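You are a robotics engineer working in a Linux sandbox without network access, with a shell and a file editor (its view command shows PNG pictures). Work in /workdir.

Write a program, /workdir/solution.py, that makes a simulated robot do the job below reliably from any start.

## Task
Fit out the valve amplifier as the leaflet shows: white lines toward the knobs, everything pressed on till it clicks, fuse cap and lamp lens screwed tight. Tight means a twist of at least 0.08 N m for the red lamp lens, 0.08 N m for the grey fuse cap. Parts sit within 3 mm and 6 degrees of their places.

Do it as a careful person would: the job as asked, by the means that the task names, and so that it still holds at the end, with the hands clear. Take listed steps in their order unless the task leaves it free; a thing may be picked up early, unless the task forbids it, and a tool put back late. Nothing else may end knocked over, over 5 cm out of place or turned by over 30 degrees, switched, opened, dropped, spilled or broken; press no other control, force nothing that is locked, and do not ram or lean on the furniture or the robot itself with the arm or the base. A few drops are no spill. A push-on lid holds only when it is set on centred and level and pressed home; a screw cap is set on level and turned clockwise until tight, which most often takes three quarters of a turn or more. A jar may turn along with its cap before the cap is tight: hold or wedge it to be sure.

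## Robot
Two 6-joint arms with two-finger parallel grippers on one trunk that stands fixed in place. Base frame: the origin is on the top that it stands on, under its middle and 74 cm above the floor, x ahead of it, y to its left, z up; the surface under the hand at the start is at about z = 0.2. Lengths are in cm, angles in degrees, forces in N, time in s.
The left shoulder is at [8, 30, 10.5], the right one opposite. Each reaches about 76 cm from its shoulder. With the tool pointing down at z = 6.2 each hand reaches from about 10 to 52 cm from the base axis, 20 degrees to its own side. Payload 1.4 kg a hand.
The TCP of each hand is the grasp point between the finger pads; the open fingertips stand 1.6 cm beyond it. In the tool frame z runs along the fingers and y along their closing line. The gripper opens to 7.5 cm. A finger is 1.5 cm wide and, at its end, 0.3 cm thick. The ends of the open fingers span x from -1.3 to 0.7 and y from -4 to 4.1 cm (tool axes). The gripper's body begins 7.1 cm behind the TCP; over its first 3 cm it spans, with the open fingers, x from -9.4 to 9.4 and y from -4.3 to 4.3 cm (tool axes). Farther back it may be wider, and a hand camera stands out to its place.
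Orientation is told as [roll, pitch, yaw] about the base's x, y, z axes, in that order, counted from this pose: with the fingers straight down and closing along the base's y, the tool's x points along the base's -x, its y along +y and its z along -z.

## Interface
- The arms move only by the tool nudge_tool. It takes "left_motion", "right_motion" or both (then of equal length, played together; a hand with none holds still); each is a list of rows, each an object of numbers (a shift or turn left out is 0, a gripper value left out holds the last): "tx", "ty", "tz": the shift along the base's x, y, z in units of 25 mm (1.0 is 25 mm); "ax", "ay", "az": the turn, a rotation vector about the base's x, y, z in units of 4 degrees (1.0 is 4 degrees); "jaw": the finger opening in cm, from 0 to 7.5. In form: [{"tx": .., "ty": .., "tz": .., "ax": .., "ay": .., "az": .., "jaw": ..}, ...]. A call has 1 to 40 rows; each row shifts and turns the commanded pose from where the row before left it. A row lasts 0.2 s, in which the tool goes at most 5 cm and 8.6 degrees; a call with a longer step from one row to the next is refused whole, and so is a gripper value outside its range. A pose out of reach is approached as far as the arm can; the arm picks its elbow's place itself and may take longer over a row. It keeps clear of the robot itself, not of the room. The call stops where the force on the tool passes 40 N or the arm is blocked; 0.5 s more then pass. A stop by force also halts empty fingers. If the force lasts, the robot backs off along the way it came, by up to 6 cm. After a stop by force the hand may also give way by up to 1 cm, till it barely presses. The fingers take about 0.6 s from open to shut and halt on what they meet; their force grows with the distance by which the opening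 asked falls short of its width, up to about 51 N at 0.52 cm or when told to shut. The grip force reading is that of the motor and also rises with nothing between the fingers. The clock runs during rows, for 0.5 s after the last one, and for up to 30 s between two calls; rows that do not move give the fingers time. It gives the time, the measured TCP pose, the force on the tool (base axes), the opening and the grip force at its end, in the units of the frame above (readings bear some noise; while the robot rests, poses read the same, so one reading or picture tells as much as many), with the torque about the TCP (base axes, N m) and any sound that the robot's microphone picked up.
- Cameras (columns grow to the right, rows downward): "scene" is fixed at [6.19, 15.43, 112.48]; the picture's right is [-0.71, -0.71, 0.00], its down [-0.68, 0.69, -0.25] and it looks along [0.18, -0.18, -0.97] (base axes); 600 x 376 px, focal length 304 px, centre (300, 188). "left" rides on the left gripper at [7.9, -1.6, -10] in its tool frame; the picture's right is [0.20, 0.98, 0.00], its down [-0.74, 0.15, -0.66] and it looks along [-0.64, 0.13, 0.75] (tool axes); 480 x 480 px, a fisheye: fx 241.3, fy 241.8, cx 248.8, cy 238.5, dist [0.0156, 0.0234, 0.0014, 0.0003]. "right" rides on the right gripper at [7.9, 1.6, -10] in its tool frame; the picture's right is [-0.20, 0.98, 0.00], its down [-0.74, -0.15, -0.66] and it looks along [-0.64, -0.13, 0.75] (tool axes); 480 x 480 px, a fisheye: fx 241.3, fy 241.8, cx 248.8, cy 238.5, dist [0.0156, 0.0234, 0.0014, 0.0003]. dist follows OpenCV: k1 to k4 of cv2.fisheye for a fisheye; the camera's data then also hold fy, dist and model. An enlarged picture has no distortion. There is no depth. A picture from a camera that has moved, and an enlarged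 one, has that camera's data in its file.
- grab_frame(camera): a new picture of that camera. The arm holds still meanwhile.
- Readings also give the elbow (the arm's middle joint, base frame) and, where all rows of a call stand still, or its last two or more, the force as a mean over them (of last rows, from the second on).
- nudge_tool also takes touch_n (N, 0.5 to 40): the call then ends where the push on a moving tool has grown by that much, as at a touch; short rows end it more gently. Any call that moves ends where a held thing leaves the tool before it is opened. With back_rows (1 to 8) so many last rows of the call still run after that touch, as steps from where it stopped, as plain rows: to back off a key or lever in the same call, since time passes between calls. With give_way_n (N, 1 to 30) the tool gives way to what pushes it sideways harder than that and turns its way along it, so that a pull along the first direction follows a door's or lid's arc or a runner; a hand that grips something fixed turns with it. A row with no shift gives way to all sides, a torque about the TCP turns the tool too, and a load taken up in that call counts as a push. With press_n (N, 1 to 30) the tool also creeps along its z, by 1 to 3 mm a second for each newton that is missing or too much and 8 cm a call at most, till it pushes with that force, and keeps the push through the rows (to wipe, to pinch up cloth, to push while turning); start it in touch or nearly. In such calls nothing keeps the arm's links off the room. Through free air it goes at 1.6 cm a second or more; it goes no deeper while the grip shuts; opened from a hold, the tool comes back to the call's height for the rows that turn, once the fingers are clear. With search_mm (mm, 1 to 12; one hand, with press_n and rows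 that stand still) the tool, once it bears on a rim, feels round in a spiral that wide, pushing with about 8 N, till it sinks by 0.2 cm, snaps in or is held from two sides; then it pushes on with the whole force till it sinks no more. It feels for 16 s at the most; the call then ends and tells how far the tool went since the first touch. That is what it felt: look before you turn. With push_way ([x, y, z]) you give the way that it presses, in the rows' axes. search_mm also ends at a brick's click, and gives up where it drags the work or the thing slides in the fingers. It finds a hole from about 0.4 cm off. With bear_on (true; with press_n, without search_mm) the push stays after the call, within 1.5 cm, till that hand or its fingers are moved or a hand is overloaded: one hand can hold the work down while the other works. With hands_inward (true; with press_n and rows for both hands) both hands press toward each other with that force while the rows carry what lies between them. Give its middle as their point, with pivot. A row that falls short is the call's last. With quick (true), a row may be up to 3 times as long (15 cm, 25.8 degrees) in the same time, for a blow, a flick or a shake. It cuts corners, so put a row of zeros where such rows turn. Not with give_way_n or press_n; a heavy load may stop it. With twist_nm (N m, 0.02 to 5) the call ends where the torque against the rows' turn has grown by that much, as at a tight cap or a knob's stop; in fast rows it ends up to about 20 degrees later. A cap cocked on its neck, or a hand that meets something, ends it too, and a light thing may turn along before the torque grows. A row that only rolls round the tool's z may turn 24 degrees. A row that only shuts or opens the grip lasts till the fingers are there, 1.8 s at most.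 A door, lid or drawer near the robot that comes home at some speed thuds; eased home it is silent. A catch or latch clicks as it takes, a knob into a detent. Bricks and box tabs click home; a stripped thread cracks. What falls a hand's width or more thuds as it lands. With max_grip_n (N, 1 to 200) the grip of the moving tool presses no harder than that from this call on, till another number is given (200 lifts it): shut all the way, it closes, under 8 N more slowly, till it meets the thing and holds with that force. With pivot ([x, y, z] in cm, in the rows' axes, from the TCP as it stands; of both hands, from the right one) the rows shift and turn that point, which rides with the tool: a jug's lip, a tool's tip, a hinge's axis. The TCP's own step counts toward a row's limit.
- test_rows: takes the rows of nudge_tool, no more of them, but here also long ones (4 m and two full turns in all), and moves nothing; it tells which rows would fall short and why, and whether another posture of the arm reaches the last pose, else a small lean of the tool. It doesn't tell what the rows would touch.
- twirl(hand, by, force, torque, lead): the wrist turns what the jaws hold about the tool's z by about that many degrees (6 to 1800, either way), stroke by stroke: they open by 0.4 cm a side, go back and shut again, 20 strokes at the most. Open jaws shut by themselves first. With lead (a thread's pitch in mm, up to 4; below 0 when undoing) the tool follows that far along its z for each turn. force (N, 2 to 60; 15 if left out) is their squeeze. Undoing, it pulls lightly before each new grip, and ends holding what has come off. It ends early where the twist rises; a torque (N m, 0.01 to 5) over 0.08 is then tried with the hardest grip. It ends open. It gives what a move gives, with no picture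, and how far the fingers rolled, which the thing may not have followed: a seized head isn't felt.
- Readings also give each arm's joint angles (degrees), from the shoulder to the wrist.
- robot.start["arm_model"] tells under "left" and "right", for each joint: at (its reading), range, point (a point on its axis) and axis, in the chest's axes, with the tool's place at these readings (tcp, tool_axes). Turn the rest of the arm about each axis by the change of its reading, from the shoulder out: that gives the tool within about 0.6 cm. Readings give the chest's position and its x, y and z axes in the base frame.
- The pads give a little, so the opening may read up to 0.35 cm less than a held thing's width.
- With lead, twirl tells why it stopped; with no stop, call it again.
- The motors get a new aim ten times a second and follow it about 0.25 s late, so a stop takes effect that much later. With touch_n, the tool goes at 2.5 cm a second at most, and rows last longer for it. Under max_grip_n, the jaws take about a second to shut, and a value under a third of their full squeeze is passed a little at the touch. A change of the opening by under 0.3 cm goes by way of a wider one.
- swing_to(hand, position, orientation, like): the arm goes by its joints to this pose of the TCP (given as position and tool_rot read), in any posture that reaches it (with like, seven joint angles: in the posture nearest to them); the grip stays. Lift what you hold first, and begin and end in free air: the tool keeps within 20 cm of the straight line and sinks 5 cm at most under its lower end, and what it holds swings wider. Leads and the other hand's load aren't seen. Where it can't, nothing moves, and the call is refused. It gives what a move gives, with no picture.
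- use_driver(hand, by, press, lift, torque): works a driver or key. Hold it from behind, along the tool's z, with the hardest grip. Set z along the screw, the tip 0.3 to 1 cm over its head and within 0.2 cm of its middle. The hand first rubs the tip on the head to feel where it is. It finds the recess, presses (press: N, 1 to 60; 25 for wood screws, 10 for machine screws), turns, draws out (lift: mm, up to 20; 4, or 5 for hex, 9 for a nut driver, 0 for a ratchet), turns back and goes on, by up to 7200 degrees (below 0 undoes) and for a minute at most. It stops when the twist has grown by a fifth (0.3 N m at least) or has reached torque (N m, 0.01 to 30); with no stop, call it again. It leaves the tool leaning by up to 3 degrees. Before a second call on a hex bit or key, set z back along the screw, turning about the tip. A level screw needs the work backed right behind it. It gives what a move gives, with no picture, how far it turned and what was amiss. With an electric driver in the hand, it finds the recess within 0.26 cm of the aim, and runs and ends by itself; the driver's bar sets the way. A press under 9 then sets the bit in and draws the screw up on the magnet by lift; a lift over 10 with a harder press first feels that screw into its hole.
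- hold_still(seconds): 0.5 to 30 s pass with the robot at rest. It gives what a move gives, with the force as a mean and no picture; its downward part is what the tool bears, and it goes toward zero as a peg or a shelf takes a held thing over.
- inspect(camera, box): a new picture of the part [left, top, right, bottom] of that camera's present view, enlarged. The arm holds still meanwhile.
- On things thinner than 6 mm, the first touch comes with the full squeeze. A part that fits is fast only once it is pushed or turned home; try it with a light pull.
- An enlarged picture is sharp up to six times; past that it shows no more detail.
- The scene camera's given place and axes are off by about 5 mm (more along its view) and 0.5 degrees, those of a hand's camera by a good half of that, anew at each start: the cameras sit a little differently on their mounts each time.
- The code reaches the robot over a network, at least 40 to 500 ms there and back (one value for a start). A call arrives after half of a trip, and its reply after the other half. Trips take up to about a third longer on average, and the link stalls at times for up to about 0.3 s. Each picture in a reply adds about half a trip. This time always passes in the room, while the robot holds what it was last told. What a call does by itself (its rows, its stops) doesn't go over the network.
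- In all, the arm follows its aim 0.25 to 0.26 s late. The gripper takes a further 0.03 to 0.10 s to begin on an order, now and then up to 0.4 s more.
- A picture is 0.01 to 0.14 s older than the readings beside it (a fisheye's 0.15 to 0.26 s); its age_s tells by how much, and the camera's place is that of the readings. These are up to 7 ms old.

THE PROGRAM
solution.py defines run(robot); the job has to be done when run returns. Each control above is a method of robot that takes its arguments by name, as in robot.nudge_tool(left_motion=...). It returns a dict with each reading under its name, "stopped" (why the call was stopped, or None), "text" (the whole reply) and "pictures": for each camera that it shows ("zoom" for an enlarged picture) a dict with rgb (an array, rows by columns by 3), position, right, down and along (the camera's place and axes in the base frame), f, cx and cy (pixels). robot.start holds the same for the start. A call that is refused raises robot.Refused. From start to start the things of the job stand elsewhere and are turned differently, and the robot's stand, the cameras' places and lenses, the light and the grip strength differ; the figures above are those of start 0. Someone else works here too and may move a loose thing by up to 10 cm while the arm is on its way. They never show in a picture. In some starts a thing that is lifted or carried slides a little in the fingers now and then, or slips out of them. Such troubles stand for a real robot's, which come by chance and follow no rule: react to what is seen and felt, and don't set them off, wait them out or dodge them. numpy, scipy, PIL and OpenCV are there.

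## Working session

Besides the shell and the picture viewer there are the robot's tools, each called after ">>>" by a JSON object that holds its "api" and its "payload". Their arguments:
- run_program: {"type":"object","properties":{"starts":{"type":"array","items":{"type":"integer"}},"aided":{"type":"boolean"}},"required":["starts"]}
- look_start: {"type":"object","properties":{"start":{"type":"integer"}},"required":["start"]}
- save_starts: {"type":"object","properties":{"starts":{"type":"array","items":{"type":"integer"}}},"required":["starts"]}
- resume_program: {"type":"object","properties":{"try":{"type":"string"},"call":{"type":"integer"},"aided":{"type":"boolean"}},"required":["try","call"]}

Start 0 reads:
clock: 0.0
left_position: [39.9, 29.33, 11.64]
left_tool_rot: [-0.9, -0.1, 0.4]
left_ft_force: [-0.5, -0.4, -1.0]
left_moment: [0.02, 0.0, -0.02]
left_finger_gap: 7.49
left_grip_force: 0.1
left_joint angles: [0.6, 24.8, 0.0, 76.2, 78.9, 89.1, 0.9]
left_elbow: [19.01, 29.91, 34.7]
right_position: [39.95, -29.3, 12.31]
right_tool_rot: [1.1, 0.4, -0.4]
right_ft_force: [0.8, -0.4, 0.7]
right_moment: [0.0, 0.0, 0.01]
right_finger_gap: 7.5
right_grip_force: 0.0
right_joint angles: [0.5, 25.5, 0.0, 73.8, 81.1, 88.9, 0.9]
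right_elbow: [19.52, -30.22, 34.27]
chest position: [-0.01, -0.0, 10.52]
chest axes: [[1.0, 0.0, 0.0], [0.0, 1.0, 0.0], [0.0, 0.0, 1.0]]
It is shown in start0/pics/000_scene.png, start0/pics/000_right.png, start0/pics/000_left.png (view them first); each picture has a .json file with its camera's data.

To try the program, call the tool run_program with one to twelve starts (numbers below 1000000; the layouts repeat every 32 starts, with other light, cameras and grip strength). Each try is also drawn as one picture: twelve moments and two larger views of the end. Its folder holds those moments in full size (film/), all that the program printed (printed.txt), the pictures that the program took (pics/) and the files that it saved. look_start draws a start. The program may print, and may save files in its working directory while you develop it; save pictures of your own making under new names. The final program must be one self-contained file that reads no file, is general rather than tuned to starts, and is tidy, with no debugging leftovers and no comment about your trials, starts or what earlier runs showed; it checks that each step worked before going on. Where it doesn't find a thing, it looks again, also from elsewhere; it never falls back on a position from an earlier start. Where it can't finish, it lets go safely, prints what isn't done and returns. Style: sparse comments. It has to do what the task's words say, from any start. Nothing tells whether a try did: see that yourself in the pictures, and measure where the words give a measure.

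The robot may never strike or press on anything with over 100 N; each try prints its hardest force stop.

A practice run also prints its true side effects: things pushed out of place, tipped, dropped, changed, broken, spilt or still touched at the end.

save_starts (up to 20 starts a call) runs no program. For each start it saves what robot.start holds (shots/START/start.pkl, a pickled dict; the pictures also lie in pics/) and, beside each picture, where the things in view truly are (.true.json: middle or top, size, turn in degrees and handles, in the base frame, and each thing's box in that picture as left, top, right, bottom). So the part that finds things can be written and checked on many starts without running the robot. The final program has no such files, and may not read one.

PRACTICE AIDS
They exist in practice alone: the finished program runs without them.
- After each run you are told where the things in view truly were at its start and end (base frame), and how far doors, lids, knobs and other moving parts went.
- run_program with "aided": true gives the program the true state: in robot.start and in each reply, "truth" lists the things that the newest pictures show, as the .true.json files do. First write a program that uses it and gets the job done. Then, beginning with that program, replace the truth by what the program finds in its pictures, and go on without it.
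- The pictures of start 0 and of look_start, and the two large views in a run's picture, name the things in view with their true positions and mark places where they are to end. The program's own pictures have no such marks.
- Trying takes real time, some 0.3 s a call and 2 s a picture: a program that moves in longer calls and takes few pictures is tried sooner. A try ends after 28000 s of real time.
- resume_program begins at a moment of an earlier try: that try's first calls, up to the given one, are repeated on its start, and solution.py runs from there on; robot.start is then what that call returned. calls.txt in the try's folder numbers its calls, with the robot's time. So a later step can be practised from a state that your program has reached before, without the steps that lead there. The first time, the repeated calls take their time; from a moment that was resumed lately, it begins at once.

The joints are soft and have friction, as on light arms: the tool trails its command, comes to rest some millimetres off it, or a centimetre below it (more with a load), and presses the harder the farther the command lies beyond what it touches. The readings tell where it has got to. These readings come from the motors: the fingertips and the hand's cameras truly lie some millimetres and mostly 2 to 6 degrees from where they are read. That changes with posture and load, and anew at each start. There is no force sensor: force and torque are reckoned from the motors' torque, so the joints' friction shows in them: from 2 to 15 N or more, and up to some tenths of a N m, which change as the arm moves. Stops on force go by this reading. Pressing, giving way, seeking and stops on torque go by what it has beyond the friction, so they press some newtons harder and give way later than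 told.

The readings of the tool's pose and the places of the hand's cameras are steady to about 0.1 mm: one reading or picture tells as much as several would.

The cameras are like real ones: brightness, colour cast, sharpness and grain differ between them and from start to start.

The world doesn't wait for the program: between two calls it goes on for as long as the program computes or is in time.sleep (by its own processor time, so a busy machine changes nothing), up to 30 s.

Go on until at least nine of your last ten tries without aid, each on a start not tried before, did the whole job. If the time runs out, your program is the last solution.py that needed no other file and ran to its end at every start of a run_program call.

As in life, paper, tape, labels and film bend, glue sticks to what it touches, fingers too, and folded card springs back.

```bash
cd /workdir; ls -laR . | head -50; nproc; free -g; python3 --version
```

```text
.:
total 16
drwxr-xr-x  4 agent agent 4096 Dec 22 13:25 .
drwxr-xr-x 22 root  root  4096 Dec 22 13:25 ..
drwxr-xr-x  2 agent agent 4096 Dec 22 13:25 pics
drwxr-xr-x  3 agent agent 4096 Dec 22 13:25 start0

./pics:
total 8
drwxr-xr-x 2 agent agent 4096 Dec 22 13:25 .
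drwxr-xr-x 4 agent agent 4096 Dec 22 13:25 ..

./start0:
total 12
drwxr-xr-x 3 agent agent 4096 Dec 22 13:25 .
drwxr-xr-x 4 agent agent 4096 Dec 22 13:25 ..
drwxr-xr-x 2 agent agent 4096 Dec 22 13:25 pics

./start0/pics:
total 956
drwxr-xr-x 2 agent agent   4096 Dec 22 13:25 .
drwxr-xr-x 3 agent agent   4096 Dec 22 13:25 ..
-rw-r--r-- 1 agent agent    268 Jan  1  1970 000_left.json
-rw-r--r-- 1 agent agent 322910 Jan  1  1970 000_left.png
-rw-r--r-- 1 agent agent    271 Jan  1  1970 000_right.json
-rw-r--r-- 1 agent agent 281917 Jan  1  1970 000_right.png
-rw-r--r-- 1 agent agent    196 Jan  1  1970 000_scene.json
-rw-r--r-- 1 agent agent 348819 Jan  1  1970 000_scene.png
2
               total        used        free      shared  buff/cache   available
Mem:               3           0           3           0           0           3
Swap:              0           0           0
Python 3.13.15
```

View /workdir/start0/pics/000_scene.png

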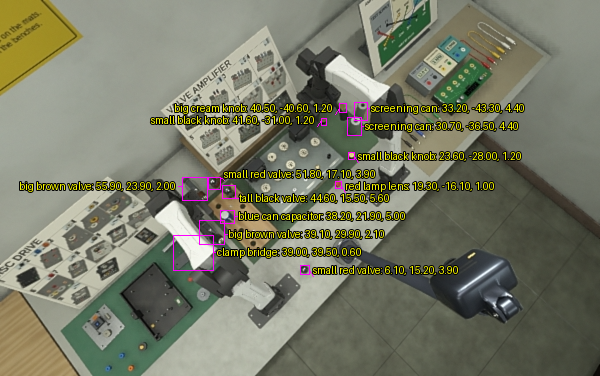

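View /workdir/start0/pics/000_right.png

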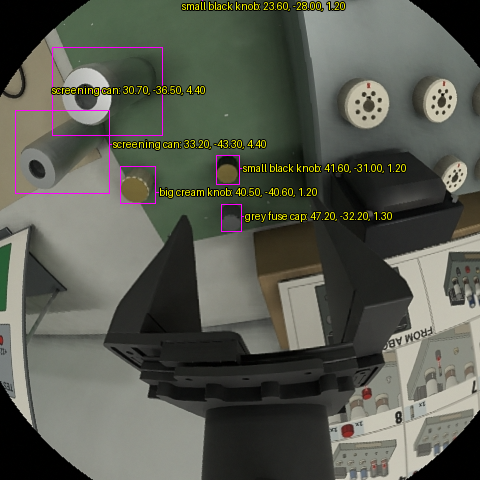

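View /workdir/start0/pics/000_left.png

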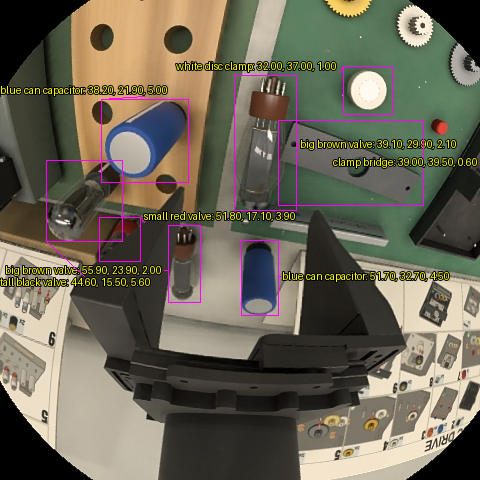

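>>> {"api": "save_starts", "payload": {"starts": [0,1,2,3,4,5,6,7,8,9,10,11,12,13,14,15]}}

```text
shots/0: start.pkl, pics/000_scene.true.json, pics/000_right.true.json, pics/000_left.true.json
shots/1: start.pkl, pics/000_scene.true.json, pics/000_right.true.json, pics/000_left.true.json
shots/2: start.pkl, pics/000_scene.true.json, pics/000_right.true.json, pics/000_left.true.json
shots/3: start.pkl, pics/000_scene.true.json, pics/000_right.true.json, pics/000_left.true.json
shots/4: start.pkl, pics/000_scene.true.json, pics/000_right.true.json, pics/000_left.true.json
shots/5: start.pkl, pics/000_scene.true.json, pics/000_right.true.json, pics/000_left.true.json
shots/6: start.pkl, pics/000_scene.true.json, pics/000_right.true.json, pics/000_left.true.json
shots/7: start.pkl, pics/000_scene.true.json, pics/000_right.true.json, pics/000_left.true.json
shots/8: start.pkl, pics/000_scene.true.json, pics/000_right.true.json, pics/000_left.true.json
shots/9: start.pkl, pics/000_scene.true.json, pics/000_right.true.json, pics/000_left.true.json
shots/10: start.pkl, pics/000_scene.true.json, pics/000_right.true.json, pics/000_left.true.json
shots/11: start.pkl, pics/000_scene.true.json, pics/000_right.true.json, pics/000_left.true.json
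shots/12: start.pkl, pics/000_scene.true.json, pics/000_right.true.json, pics/000_left.true.json
shots/13: start.pkl, pics/000_scene.true.json, pics/000_right.true.json, pics/000_left.true.json
shots/14: start.pkl, pics/000_scene.true.json, pics/000_right.true.json, pics/000_left.true.json
shots/15: start.pkl, pics/000_scene.true.json, pics/000_right.true.json, pics/000_left.true.json
```

```bash
cd /workdir; cat start0/pics/*.json; ls -R shots | head -30; python3 -c "import cv2, scipy, numpy; print(cv2.__version__, scipy.__version__, numpy.__version__)"; pip list 2>/dev/null
```

```text
{"position": [32.06, 27.77, 21.73], "right": [-0.209, 0.9778, -0.0162], "down": [0.7366, 0.1682, 0.655], "along": [0.6432, 0.125, -0.7554], "f": 241.3, "cx": 248.8, "cy": 238.5, "fy": 241.8, "dist": [0.0156, 0.0234, 0.0014, 0.0003], "model": "fisheye", "age_s": 0.216}{"position": [32.19, -27.85, 22.38], "right": [0.2098, 0.9776, 0.0173], "down": [0.7414, -0.1707, 0.649], "along": [0.6374, -0.1233, -0.7606], "f": 241.3, "cx": 248.8, "cy": 238.5, "fy": 241.8, "dist": [0.0156, 0.0234, 0.0014, 0.0003], "model": "fisheye", "age_s": 0.227}{"position": [6.19, 15.43, 112.48], "right": [-0.7086, -0.7056, 0.0], "down": [-0.6825, 0.6855, -0.2535], "along": [0.1789, -0.1797, -0.9673], "f": 304.4, "cx": 300.0, "cy": 188.0, "age_s": 0.031}shots:
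0
1
10
11
12
13
14
15
2
3
4
5
6
7
8
9

shots/0:
pics
start.pkl

shots/0/pics:
000_left.json
000_left.png
000_left.true.json
000_right.json
000_right.png
000_right.true.json
000_scene.json
4.12.0 1.16.1 2.3.5
```

>>> {"api": "save_starts", "payload": {"starts": [16,17,18,19,20,21,22,23,24,25,26,27,28,29,30,31]}}

```text
shots/16: start.pkl, pics/000_scene.true.json, pics/000_right.true.json, pics/000_left.true.json
shots/17: start.pkl, pics/000_scene.true.json, pics/000_right.true.json, pics/000_left.true.json
shots/18: start.pkl, pics/000_scene.true.json, pics/000_right.true.json, pics/000_left.true.json
shots/19: start.pkl, pics/000_scene.true.json, pics/000_right.true.json, pics/000_left.true.json
shots/20: start.pkl, pics/000_scene.true.json, pics/000_right.true.json, pics/000_left.true.json
shots/21: start.pkl, pics/000_scene.true.json, pics/000_right.true.json, pics/000_left.true.json
shots/22: start.pkl, pics/000_scene.true.json, pics/000_right.true.json, pics/000_left.true.json
start 23: the simulator could not run this start; take another
shots/24: start.pkl, pics/000_scene.true.json, pics/000_right.true.json, pics/000_left.true.json
shots/25: start.pkl, pics/000_scene.true.json, pics/000_right.true.json, pics/000_left.true.json
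shots/26: start.pkl, pics/000_scene.true.json, pics/000_right.true.json, pics/000_left.true.json
shots/27: start.pkl, pics/000_scene.true.json, pics/000_right.true.json, pics/000_left.true.json
shots/28: start.pkl, pics/000_scene.true.json, pics/000_right.true.json, pics/000_left.true.json
shots/29: start.pkl, pics/000_scene.true.json, pics/000_right.true.json, pics/000_left.true.json
shots/30: start.pkl, pics/000_scene.true.json, pics/000_right.true.json, pics/000_left.true.json
shots/31: start.pkl, pics/000_scene.true.json, pics/000_right.true.json, pics/000_left.true.json
```

```bash
cd /workdir; cat > solution.py <<'EOF'
import numpy as np
def run(robot):
    for box in ([170,15,330,175],[240,105,360,225],[170,160,280,270],[200,40,270,110],[200,100,270,170],[250,30,320,100],[250,80,320,150],[170,80,240,150]):
        r = robot.inspect(camera="scene", box=box)
        p=r["pictures"]["zoom"]
        print({k:(v.shape if k=='rgb' else v) for k,v in p.items()})
    print(r["text"]); print(r.keys())
    print(r.get("truth"))
    print(dir(robot))
EOF
python3 - <<'EOF'
from PIL import Image
import os
ims=[]
for g in range(2):
    W=Image.new('RGB',(1800,376*3))
    for i in range(9):
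        s=g*9+i
        W.paste(Image.open(f'shots/{s}/pics/000_scene.png'),((i%3)*600,(i//3)*376))
    W.save(f'pics/sc{g}.png')
EOF
```

```text
(no output)
```

>>> {"api": "run_program", "payload": {"starts": [0], "aided": true}}

```text
start 0: the program ran to its end; ended at 2 s after 8 calls; force stops 0; side effects: none; picture: runs/003_start0/film.png
truly, at the start (base frame, cm): blue can capacitor middle [38.2, 21.9, 5.0], turned -84.0 degrees; blue can capacitor middle [51.7, 32.7, 4.5], turned 86.0 degrees; small red valve middle [6.1, 15.2, 3.9], turned -58.0 degrees; small red valve middle [51.8, 17.1, 3.9], turned 12.0 degrees; screening can middle [30.7, -36.5, 4.4], turned -101.0 degrees; screening can middle [33.2, -43.3, 4.4], turned 143.0 degrees; big brown valve middle [39.1, 29.9, 2.1], turned 94.0 degrees; big brown valve middle [55.9, 23.9, 2.0], turned 92.0 degrees; tall black valve middle [44.6, 15.5, 5.6], turned -106.0 degrees; grey fuse cap middle [47.2, -32.2, 1.3], turned -137.0 degrees; red lamp lens middle [19.3, -16.1, 1.0], turned -24.0 degrees; big cream knob middle [40.5, -40.6, 1.2], turned 43.0 degrees; small black knob middle [23.6, -28.0, 1.2], turned -17.0 degrees; small black knob middle [41.6, -31.0, 1.2], turned 4.0 degrees; clamp bridge middle [39.0, 39.5, 0.6], turned -93.0 degrees; white disc clamp middle [32.0, 37.0, 1.0], turned 90.0 degrees
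truly, at the end (base frame, cm): blue can capacitor middle [38.2, 21.9, 5.0], turned -84.0 degrees; blue can capacitor middle [51.7, 32.7, 4.5], turned 86.0 degrees; small red valve middle [6.1, 15.2, 3.9], turned -58.0 degrees; small red valve middle [51.8, 17.1, 3.9], turned 12.0 degrees; screening can middle [30.7, -36.5, 4.4], turned -101.0 degrees; screening can middle [33.2, -43.3, 4.4], turned 143.0 degrees; big brown valve middle [39.1, 29.9, 2.1], turned 94.0 degrees; big brown valve middle [55.9, 23.9, 2.0], turned 92.0 degrees; tall black valve middle [44.6, 15.5, 5.6], turned -106.0 degrees; grey fuse cap middle [47.2, -32.2, 1.3], turned -137.0 degrees; red lamp lens middle [19.3, -16.1, 1.0], turned -24.0 degrees; big cream knob middle [40.5, -40.6, 1.2], turned 43.0 degrees; small black knob middle [23.6, -28.0, 1.2], turned -17.0 degrees; small black knob middle [41.6, -31.0, 1.2], turned 4.0 degrees; clamp bridge middle [39.0, 39.5, 0.6], turned -93.0 degrees; white disc clamp middle [32.0, 37.0, 1.0], turned 90.0 degrees
 'foot_top_z': [0.6, 9.5]}, {'name': 'blue can capacitor', 'centre': [51.7, 32.7, 4.5], 'size': [3.5, 3.5, 8.9], 'yaw': 86.0, 'tilt': 0, 'foot_top_z': [0.0, 8.9]}, {'name': 'small red valve', 'centre': [6.1, 15.2, 3.9], 'size': [3.0, 3.0, 7.8], 'yaw': -58.0, 'tilt': 0, 'foot_top_z': [0.0, 7.8]}, {'name': 'small red valve', 'centre': [51.8, 17.1, 3.9], 'size': [3.0, 3.0, 7.8], 'yaw': 12.0, 'tilt': 0, 'foot_top_z': [0.0, 7.8]}, {'name': 'screening can', 'centre': [30.7, -36.5, 4.4], 'size': [3.8, 3.8, 8.5], 'yaw': -101.0, 'tilt': 0, 'foot_top_z': [0.2, 8.7]}, {'name': 'screening can', 'centre': [33.2, -43.3, 4.4], 'size': [3.8, 3.8, 8.5], 'yaw': 143.0, 'tilt': 0, 'foot_top_z': [0.2, 8.7]}, {'name': 'big brown valve', 'centre': [39.1, 29.9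, 2.1], 'size': [4.4, 4.4, 11.6], 'yaw': 94.0, 'tilt': 84, 'foot_top_z': [-0.7, 5.0]}, {'name': 'big brown valve', 'centre': [55.9, 23.9, 2.0], 'size': [4.4, 4.4, 11.6], 'yaw': 92.0, 'tilt': 84, 'foot_top_z': [-0.9, 4.8]}, {'name': 'tall black valve', 'centre': [44.6, 15.5, 5.6], 'size': [3.3, 3.3, 10.0], 'yaw': -106.0, 'tilt': 0, 'foot_top_z': [0.6, 10.6]}, {'name': 'grey fuse cap', 'centre': [47.2, -32.2, 1.3], 'size': [2.2, 2.2, 2.3], 'yaw': -137.0, 'tilt': 0, 'foot_top_z': [0.2, 2.5]}, {'name': 'red lamp lens', 'centre': [19.3, -16.1, 1.0], 'size': [2.3, 2.3, 1.9], 'yaw': -24.0, 'tilt': 5, 'foot_top_z': [0.0, 2.1]}, {'name': 'big cream knob', 'centre': [40.5, -40.6, 1.2], 'size': [3.2, 3.2, 2.0], 'yaw': 43.0, 'tilt': 0, 'foot_top_z': [0.2, 2.2]}, {'name': 'small black knob', 'centre': [23.6, -28.0, 1.2], 'size': [2.2, 2.2, 2.0], 'yaw': -17.0, 'tilt': 0, 'foot_top_z': [0.2, 2.2]}, {'name': 'small black knob', 'centre': [41.6, -31.0, 1.2], 'size': [2.2, 2.2, 2.0], 'yaw': 4.0, 'tilt': 0, 'foot_top_z': [0.2, 2.2]}, {'name': 'clamp bridge', 'centre': [39.0, 39.5, 0.6], 'size': [15.0, 3.8, 0.8], 'yaw': -93.0, 'tilt': 0, 'foot_top_z': [0.2, 1.0]}, {'name': 'white disc clamp', 'centre': [32.0, 37.0, 1.0], 'size': [3.2, 3.2, 1.7], 'yaw': 90.0, 'tilt': 0, 'foot_top_z': [0.2, 1.9]}]
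['Refused', '__class__', '__delattr__', '__dict__', '__dir__', '__doc__', '__eq__', '__firstlineno__', '__format__', '__ge__', '__getattr__', '__getattribute__', '__getstate__', '__gt__', '__hash__', '__init__', '__init_subclass__', '__le__', '__lt__', '__module__', '__ne__', '__new__', '__reduce__', '__reduce_ex__', '__repr__', '__setattr__', '__sizeof__', '__static_attributes__', '__str__', '__subclasshook__', '__weakref__', '_answer', '_n', 'start']
```

View /workdir/pics/sc0.png

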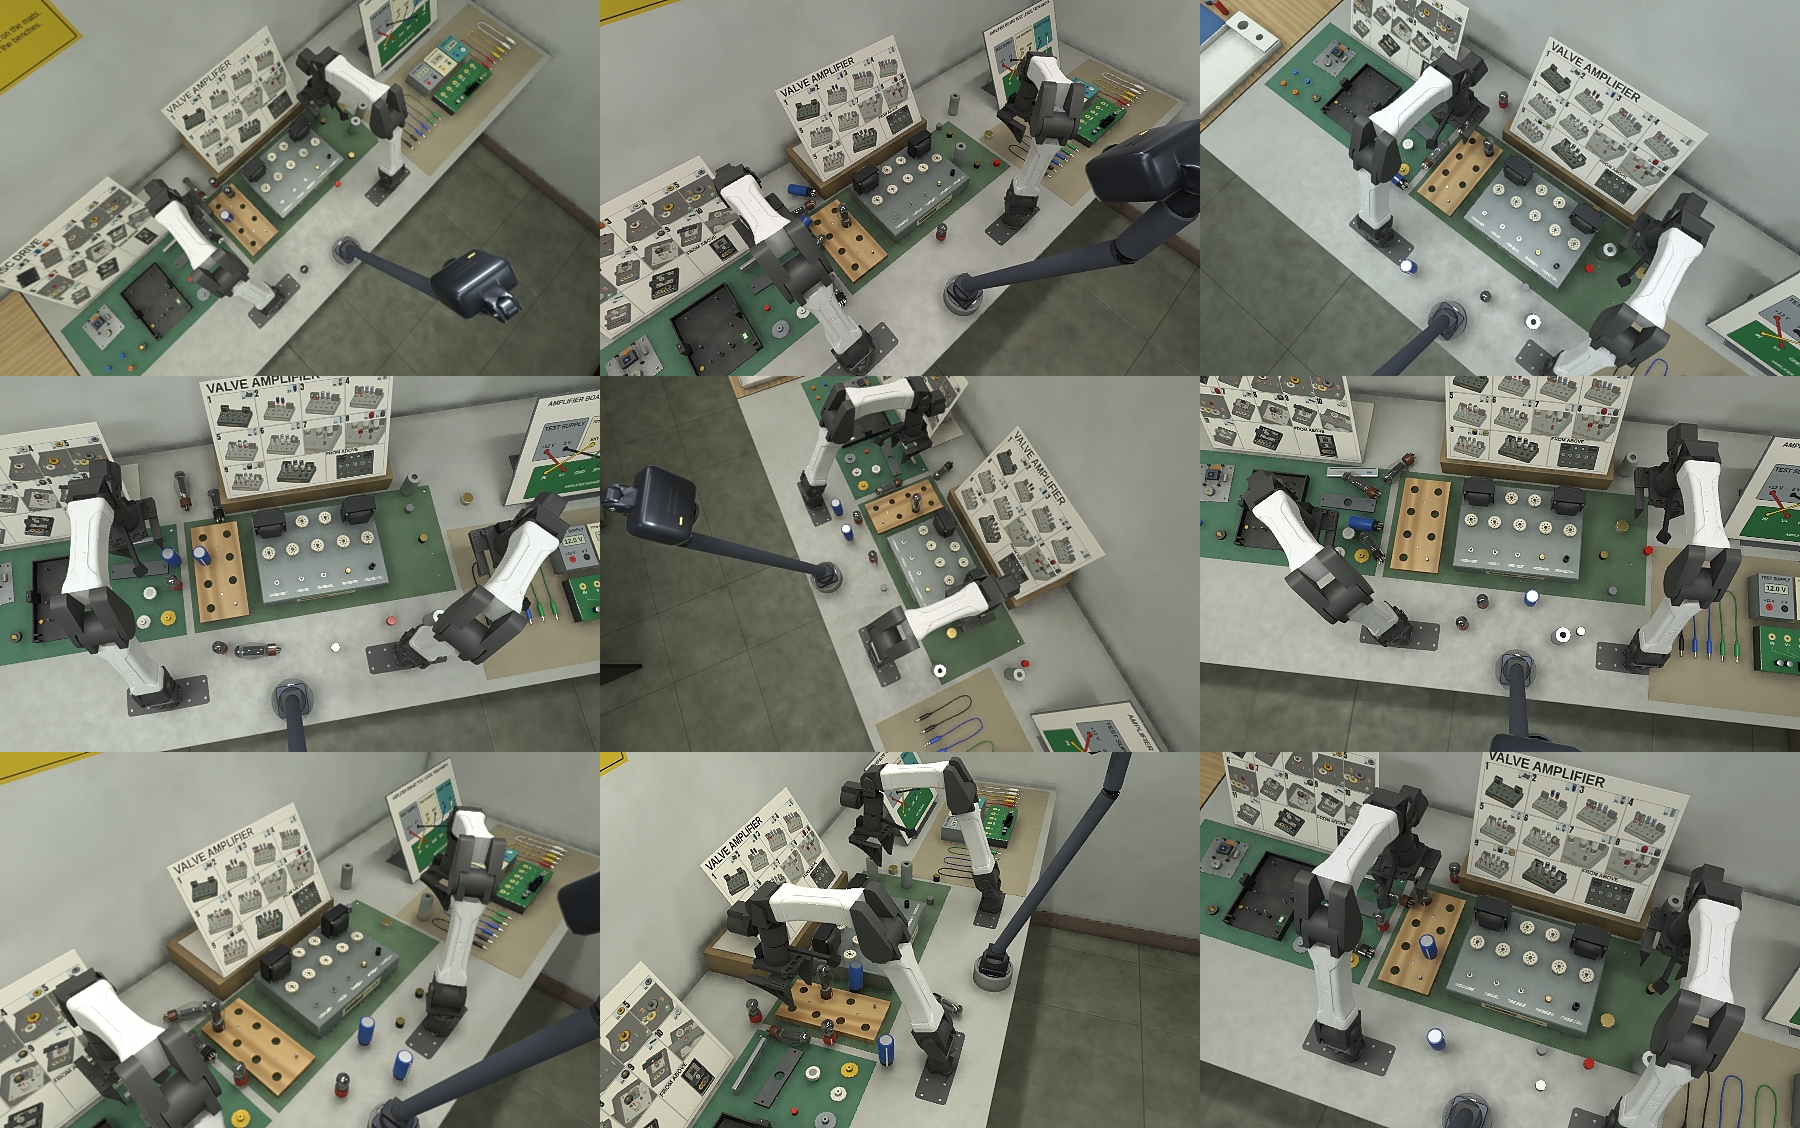

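```bash
cd /workdir; ls -R runs/003_start0; cut -c1-400 runs/003_start0/printed.txt | head -40; cat runs/003_start0/calls.txt
```

```text
runs/003_start0:
calls.txt
film
film.png
pics
printed.txt
solution.py

runs/003_start0/film:
00_0s.png
01_0s.png
02_0s.png
03_0s.png
04_0s.png
05_0s.png
06_2s.png
07_2s.png
08_2s.png
09_2s.png
10_2s.png
11_2s.png

runs/003_start0/pics:
000_left.json
000_left.png
000_right.json
000_right.png
000_scene.json
000_scene.png
001_zoom.json
001_zoom.png
002_zoom.json
002_zoom.png
003_zoom.json
003_zoom.png
004_zoom.json
004_zoom.png
005_zoom.json
005_zoom.png
006_zoom.json
006_zoom.png
007_zoom.json
007_zoom.png
008_zoom.json
008_zoom.png
{'position': array([  6.19,  15.43, 112.48]), 'right': array([-0.7086, -0.7056,  0.    ]), 'down': array([-0.6825,  0.6855, -0.2535]), 'along': array([ 0.1789, -0.1797, -0.9673]), 'f': 715.4, 'cx': 417.5, 'cy': 406.6, 'age_s': 0.021, 'rgb': (376, 600, 3)}
{'position': array([  6.19,  15.43, 112.48]), 'right': array([-0.7086, -0.7056,  0.    ]), 'down': array([-0.6825,  0.6855, -0.2535]), 'along': array([ 0.1789, -0.1797, -0.9673]), 'f': 953.8, 'cx': 300.0, 'cy': 260.1, 'age_s': 0.044, 'rgb': (376, 600, 3)}
{'position': array([  6.19,  15.43, 112.48]), 'right': array([-0.7086, -0.7056,  0.    ]), 'down': array([-0.6825,  0.6855, -0.2535]), 'along': array([ 0.1789, -0.1797, -0.9673]), 'f': 1040.6, 'cx': 556.4, 'cy': 95.7, 'age_s': 0.033, 'rgb': (376, 600, 3)}
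{'position': array([  6.19,  15.43, 112.48]), 'right': array([-0.7086, -0.7056,  0.    ]), 'down': array([-0.6825,  0.6855, -0.2535]), 'along': array([ 0.1789, -0.1797, -0.9673]), 'f': 1635.2, 'cx': 649.1, 'cy': 795.0, 'age_s': 0.023, 'rgb': (376, 600, 3)}
{'position': array([  6.19,  15.43, 112.48]), 'right': array([-0.7086, -0.7056,  0.    ]), 'down': array([-0.6825,  0.6855, -0.2535]), 'along': array([ 0.1789, -0.1797, -0.9673]), 'f': 1635.2, 'cx': 649.1, 'cy': 472.7, 'age_s': 0.036, 'rgb': (376, 600, 3)}
{'position': array([  6.19,  15.43, 112.48]), 'right': array([-0.7086, -0.7056,  0.    ]), 'down': array([-0.6825,  0.6855, -0.2535]), 'along': array([ 0.1789, -0.1797, -0.9673]), 'f': 1635.2, 'cx': 380.6, 'cy': 848.7, 'age_s': 0.025, 'rgb': (376, 600, 3)}
{'position': array([  6.19,  15.43, 112.48]), 'right': array([-0.7086, -0.7056,  0.    ]), 'down': array([-0.6825,  0.6855, -0.2535]), 'along': array([ 0.1789, -0.1797, -0.9673]), 'f': 1635.2, 'cx': 380.6, 'cy': 580.1, 'age_s': 0.048, 'rgb': (376, 600, 3)}
{'position': array([  6.19,  15.43, 112.48]), 'right': array([-0.7086, -0.7056,  0.    ]), 'down': array([-0.6825,  0.6855, -0.2535]), 'along': array([ 0.1789, -0.1797, -0.9673]), 'f': 1635.2, 'cx': 810.3, 'cy': 580.1, 'age_s': 0.048, 'rgb': (376, 600, 3)}
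5.37 times; it has an f, cx and cy of its own
dict_keys(['stopped', 'text', '5.37 times; it has an f, cx and cy of its own', 'truth', 'pictures'])
[{'name': 'blue can capacitor', 'centre': [38.2, 21.9, 5.0], 'size': [3.5, 3.5, 8.9], 'yaw': -84.0, 'tilt': 0, 'foot_top_z': [0.6, 9.5]}, {'name': 'blue can capacitor', 'centre': [51.7, 32.7, 4.5], 'size': [3.5, 3.5, 8.9], 'yaw': 86.0, 'tilt': 0, 'foot_top_z': [0.0, 8.9]}, {'name': 'small red valve', 'centre': [6.1, 15.2, 3.9], 'size': [3.0, 3.0, 7.8], 'yaw': -58.0, 'tilt': 0, 'foot_top_z': [0.0, 
['Refused', '__class__', '__delattr__', '__dict__', '__dir__', '__doc__', '__eq__', '__firstlineno__', '__format__', '__ge__', '__getattr__', '__getattribute__', '__getstate__', '__gt__', '__hash__', '__init__', '__init_subclass__', '__le__', '__lt__', '__module__', '__ne__', '__new__', '__reduce__', '__reduce_ex__', '__repr__', '__setattr__', '__sizeof__', '__static_attributes__', '__str__', '__s
1 0.1 s inspect
2 0.3 s inspect
3 0.5 s inspect
4 0.7 s inspect
5 0.8 s inspect
6 1.0 s inspect
7 1.2 s inspect
8 1.4 s inspect
```

View /workdir/runs/003_start0/film.png

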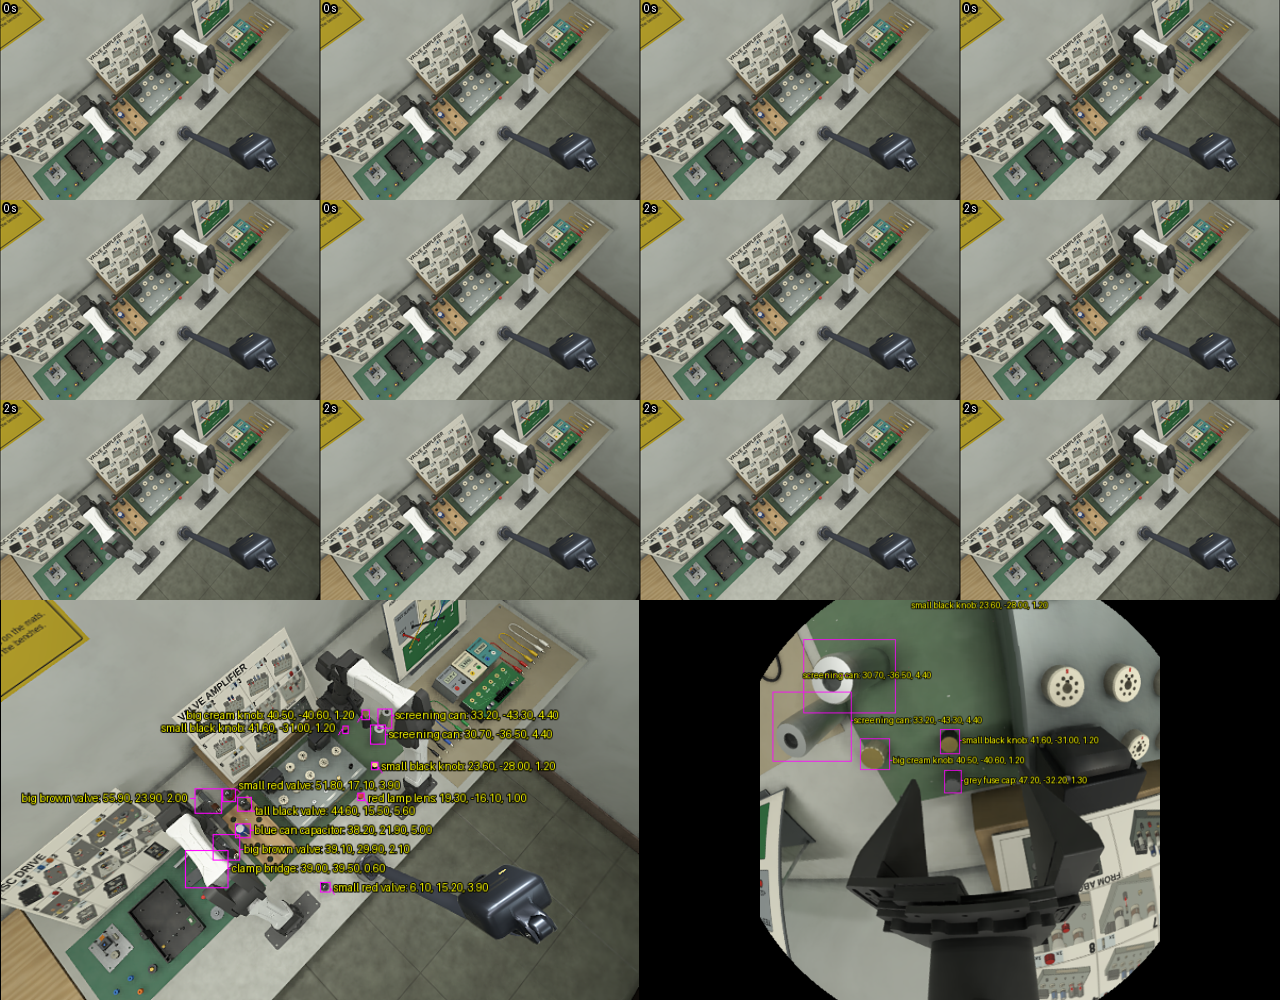

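```bash
cd /workdir; mkdir -p tools; cat > tools/mont.py <<'EOF'
import sys
from PIL import Image, ImageDraw
def mont(files,out,cols=3,scale=1.0,label=True):
    ims=[Image.open(f).convert('RGB') if isinstance(f,str) else Image.fromarray(f) for f in files]
    if scale!=1: ims=[i.resize((int(i.width*scale),int(i.height*scale)),Image.LANCZOS) for i in ims]
    w=max(i.width for i in ims);h=max(i.height for i in ims)
    rows=(len(ims)+cols-1)//cols
    W=Image.new('RGB',(w*min(cols,len(ims)),h*rows))
    for k,i in enumerate(ims):
        if label and isinstance(files[k],str): ImageDraw.Draw(i).text((2,2),'/'.join(files[k].split('/')[-3:]).replace('pics/',''),fill=(255,255,0))
        W.paste(i,((k%cols)*w,(k//cols)*h))
    W.save(out)
if __name__=='__main__':
    mont(sys.argv[4:],sys.argv[1],int(sys.argv[2]),float(sys.argv[3]))
EOF
python3 tools/mont.py pics/a.png 2 1 runs/003_start0/pics/00[1-6]_zoom.png
```

```text
(no output)
```

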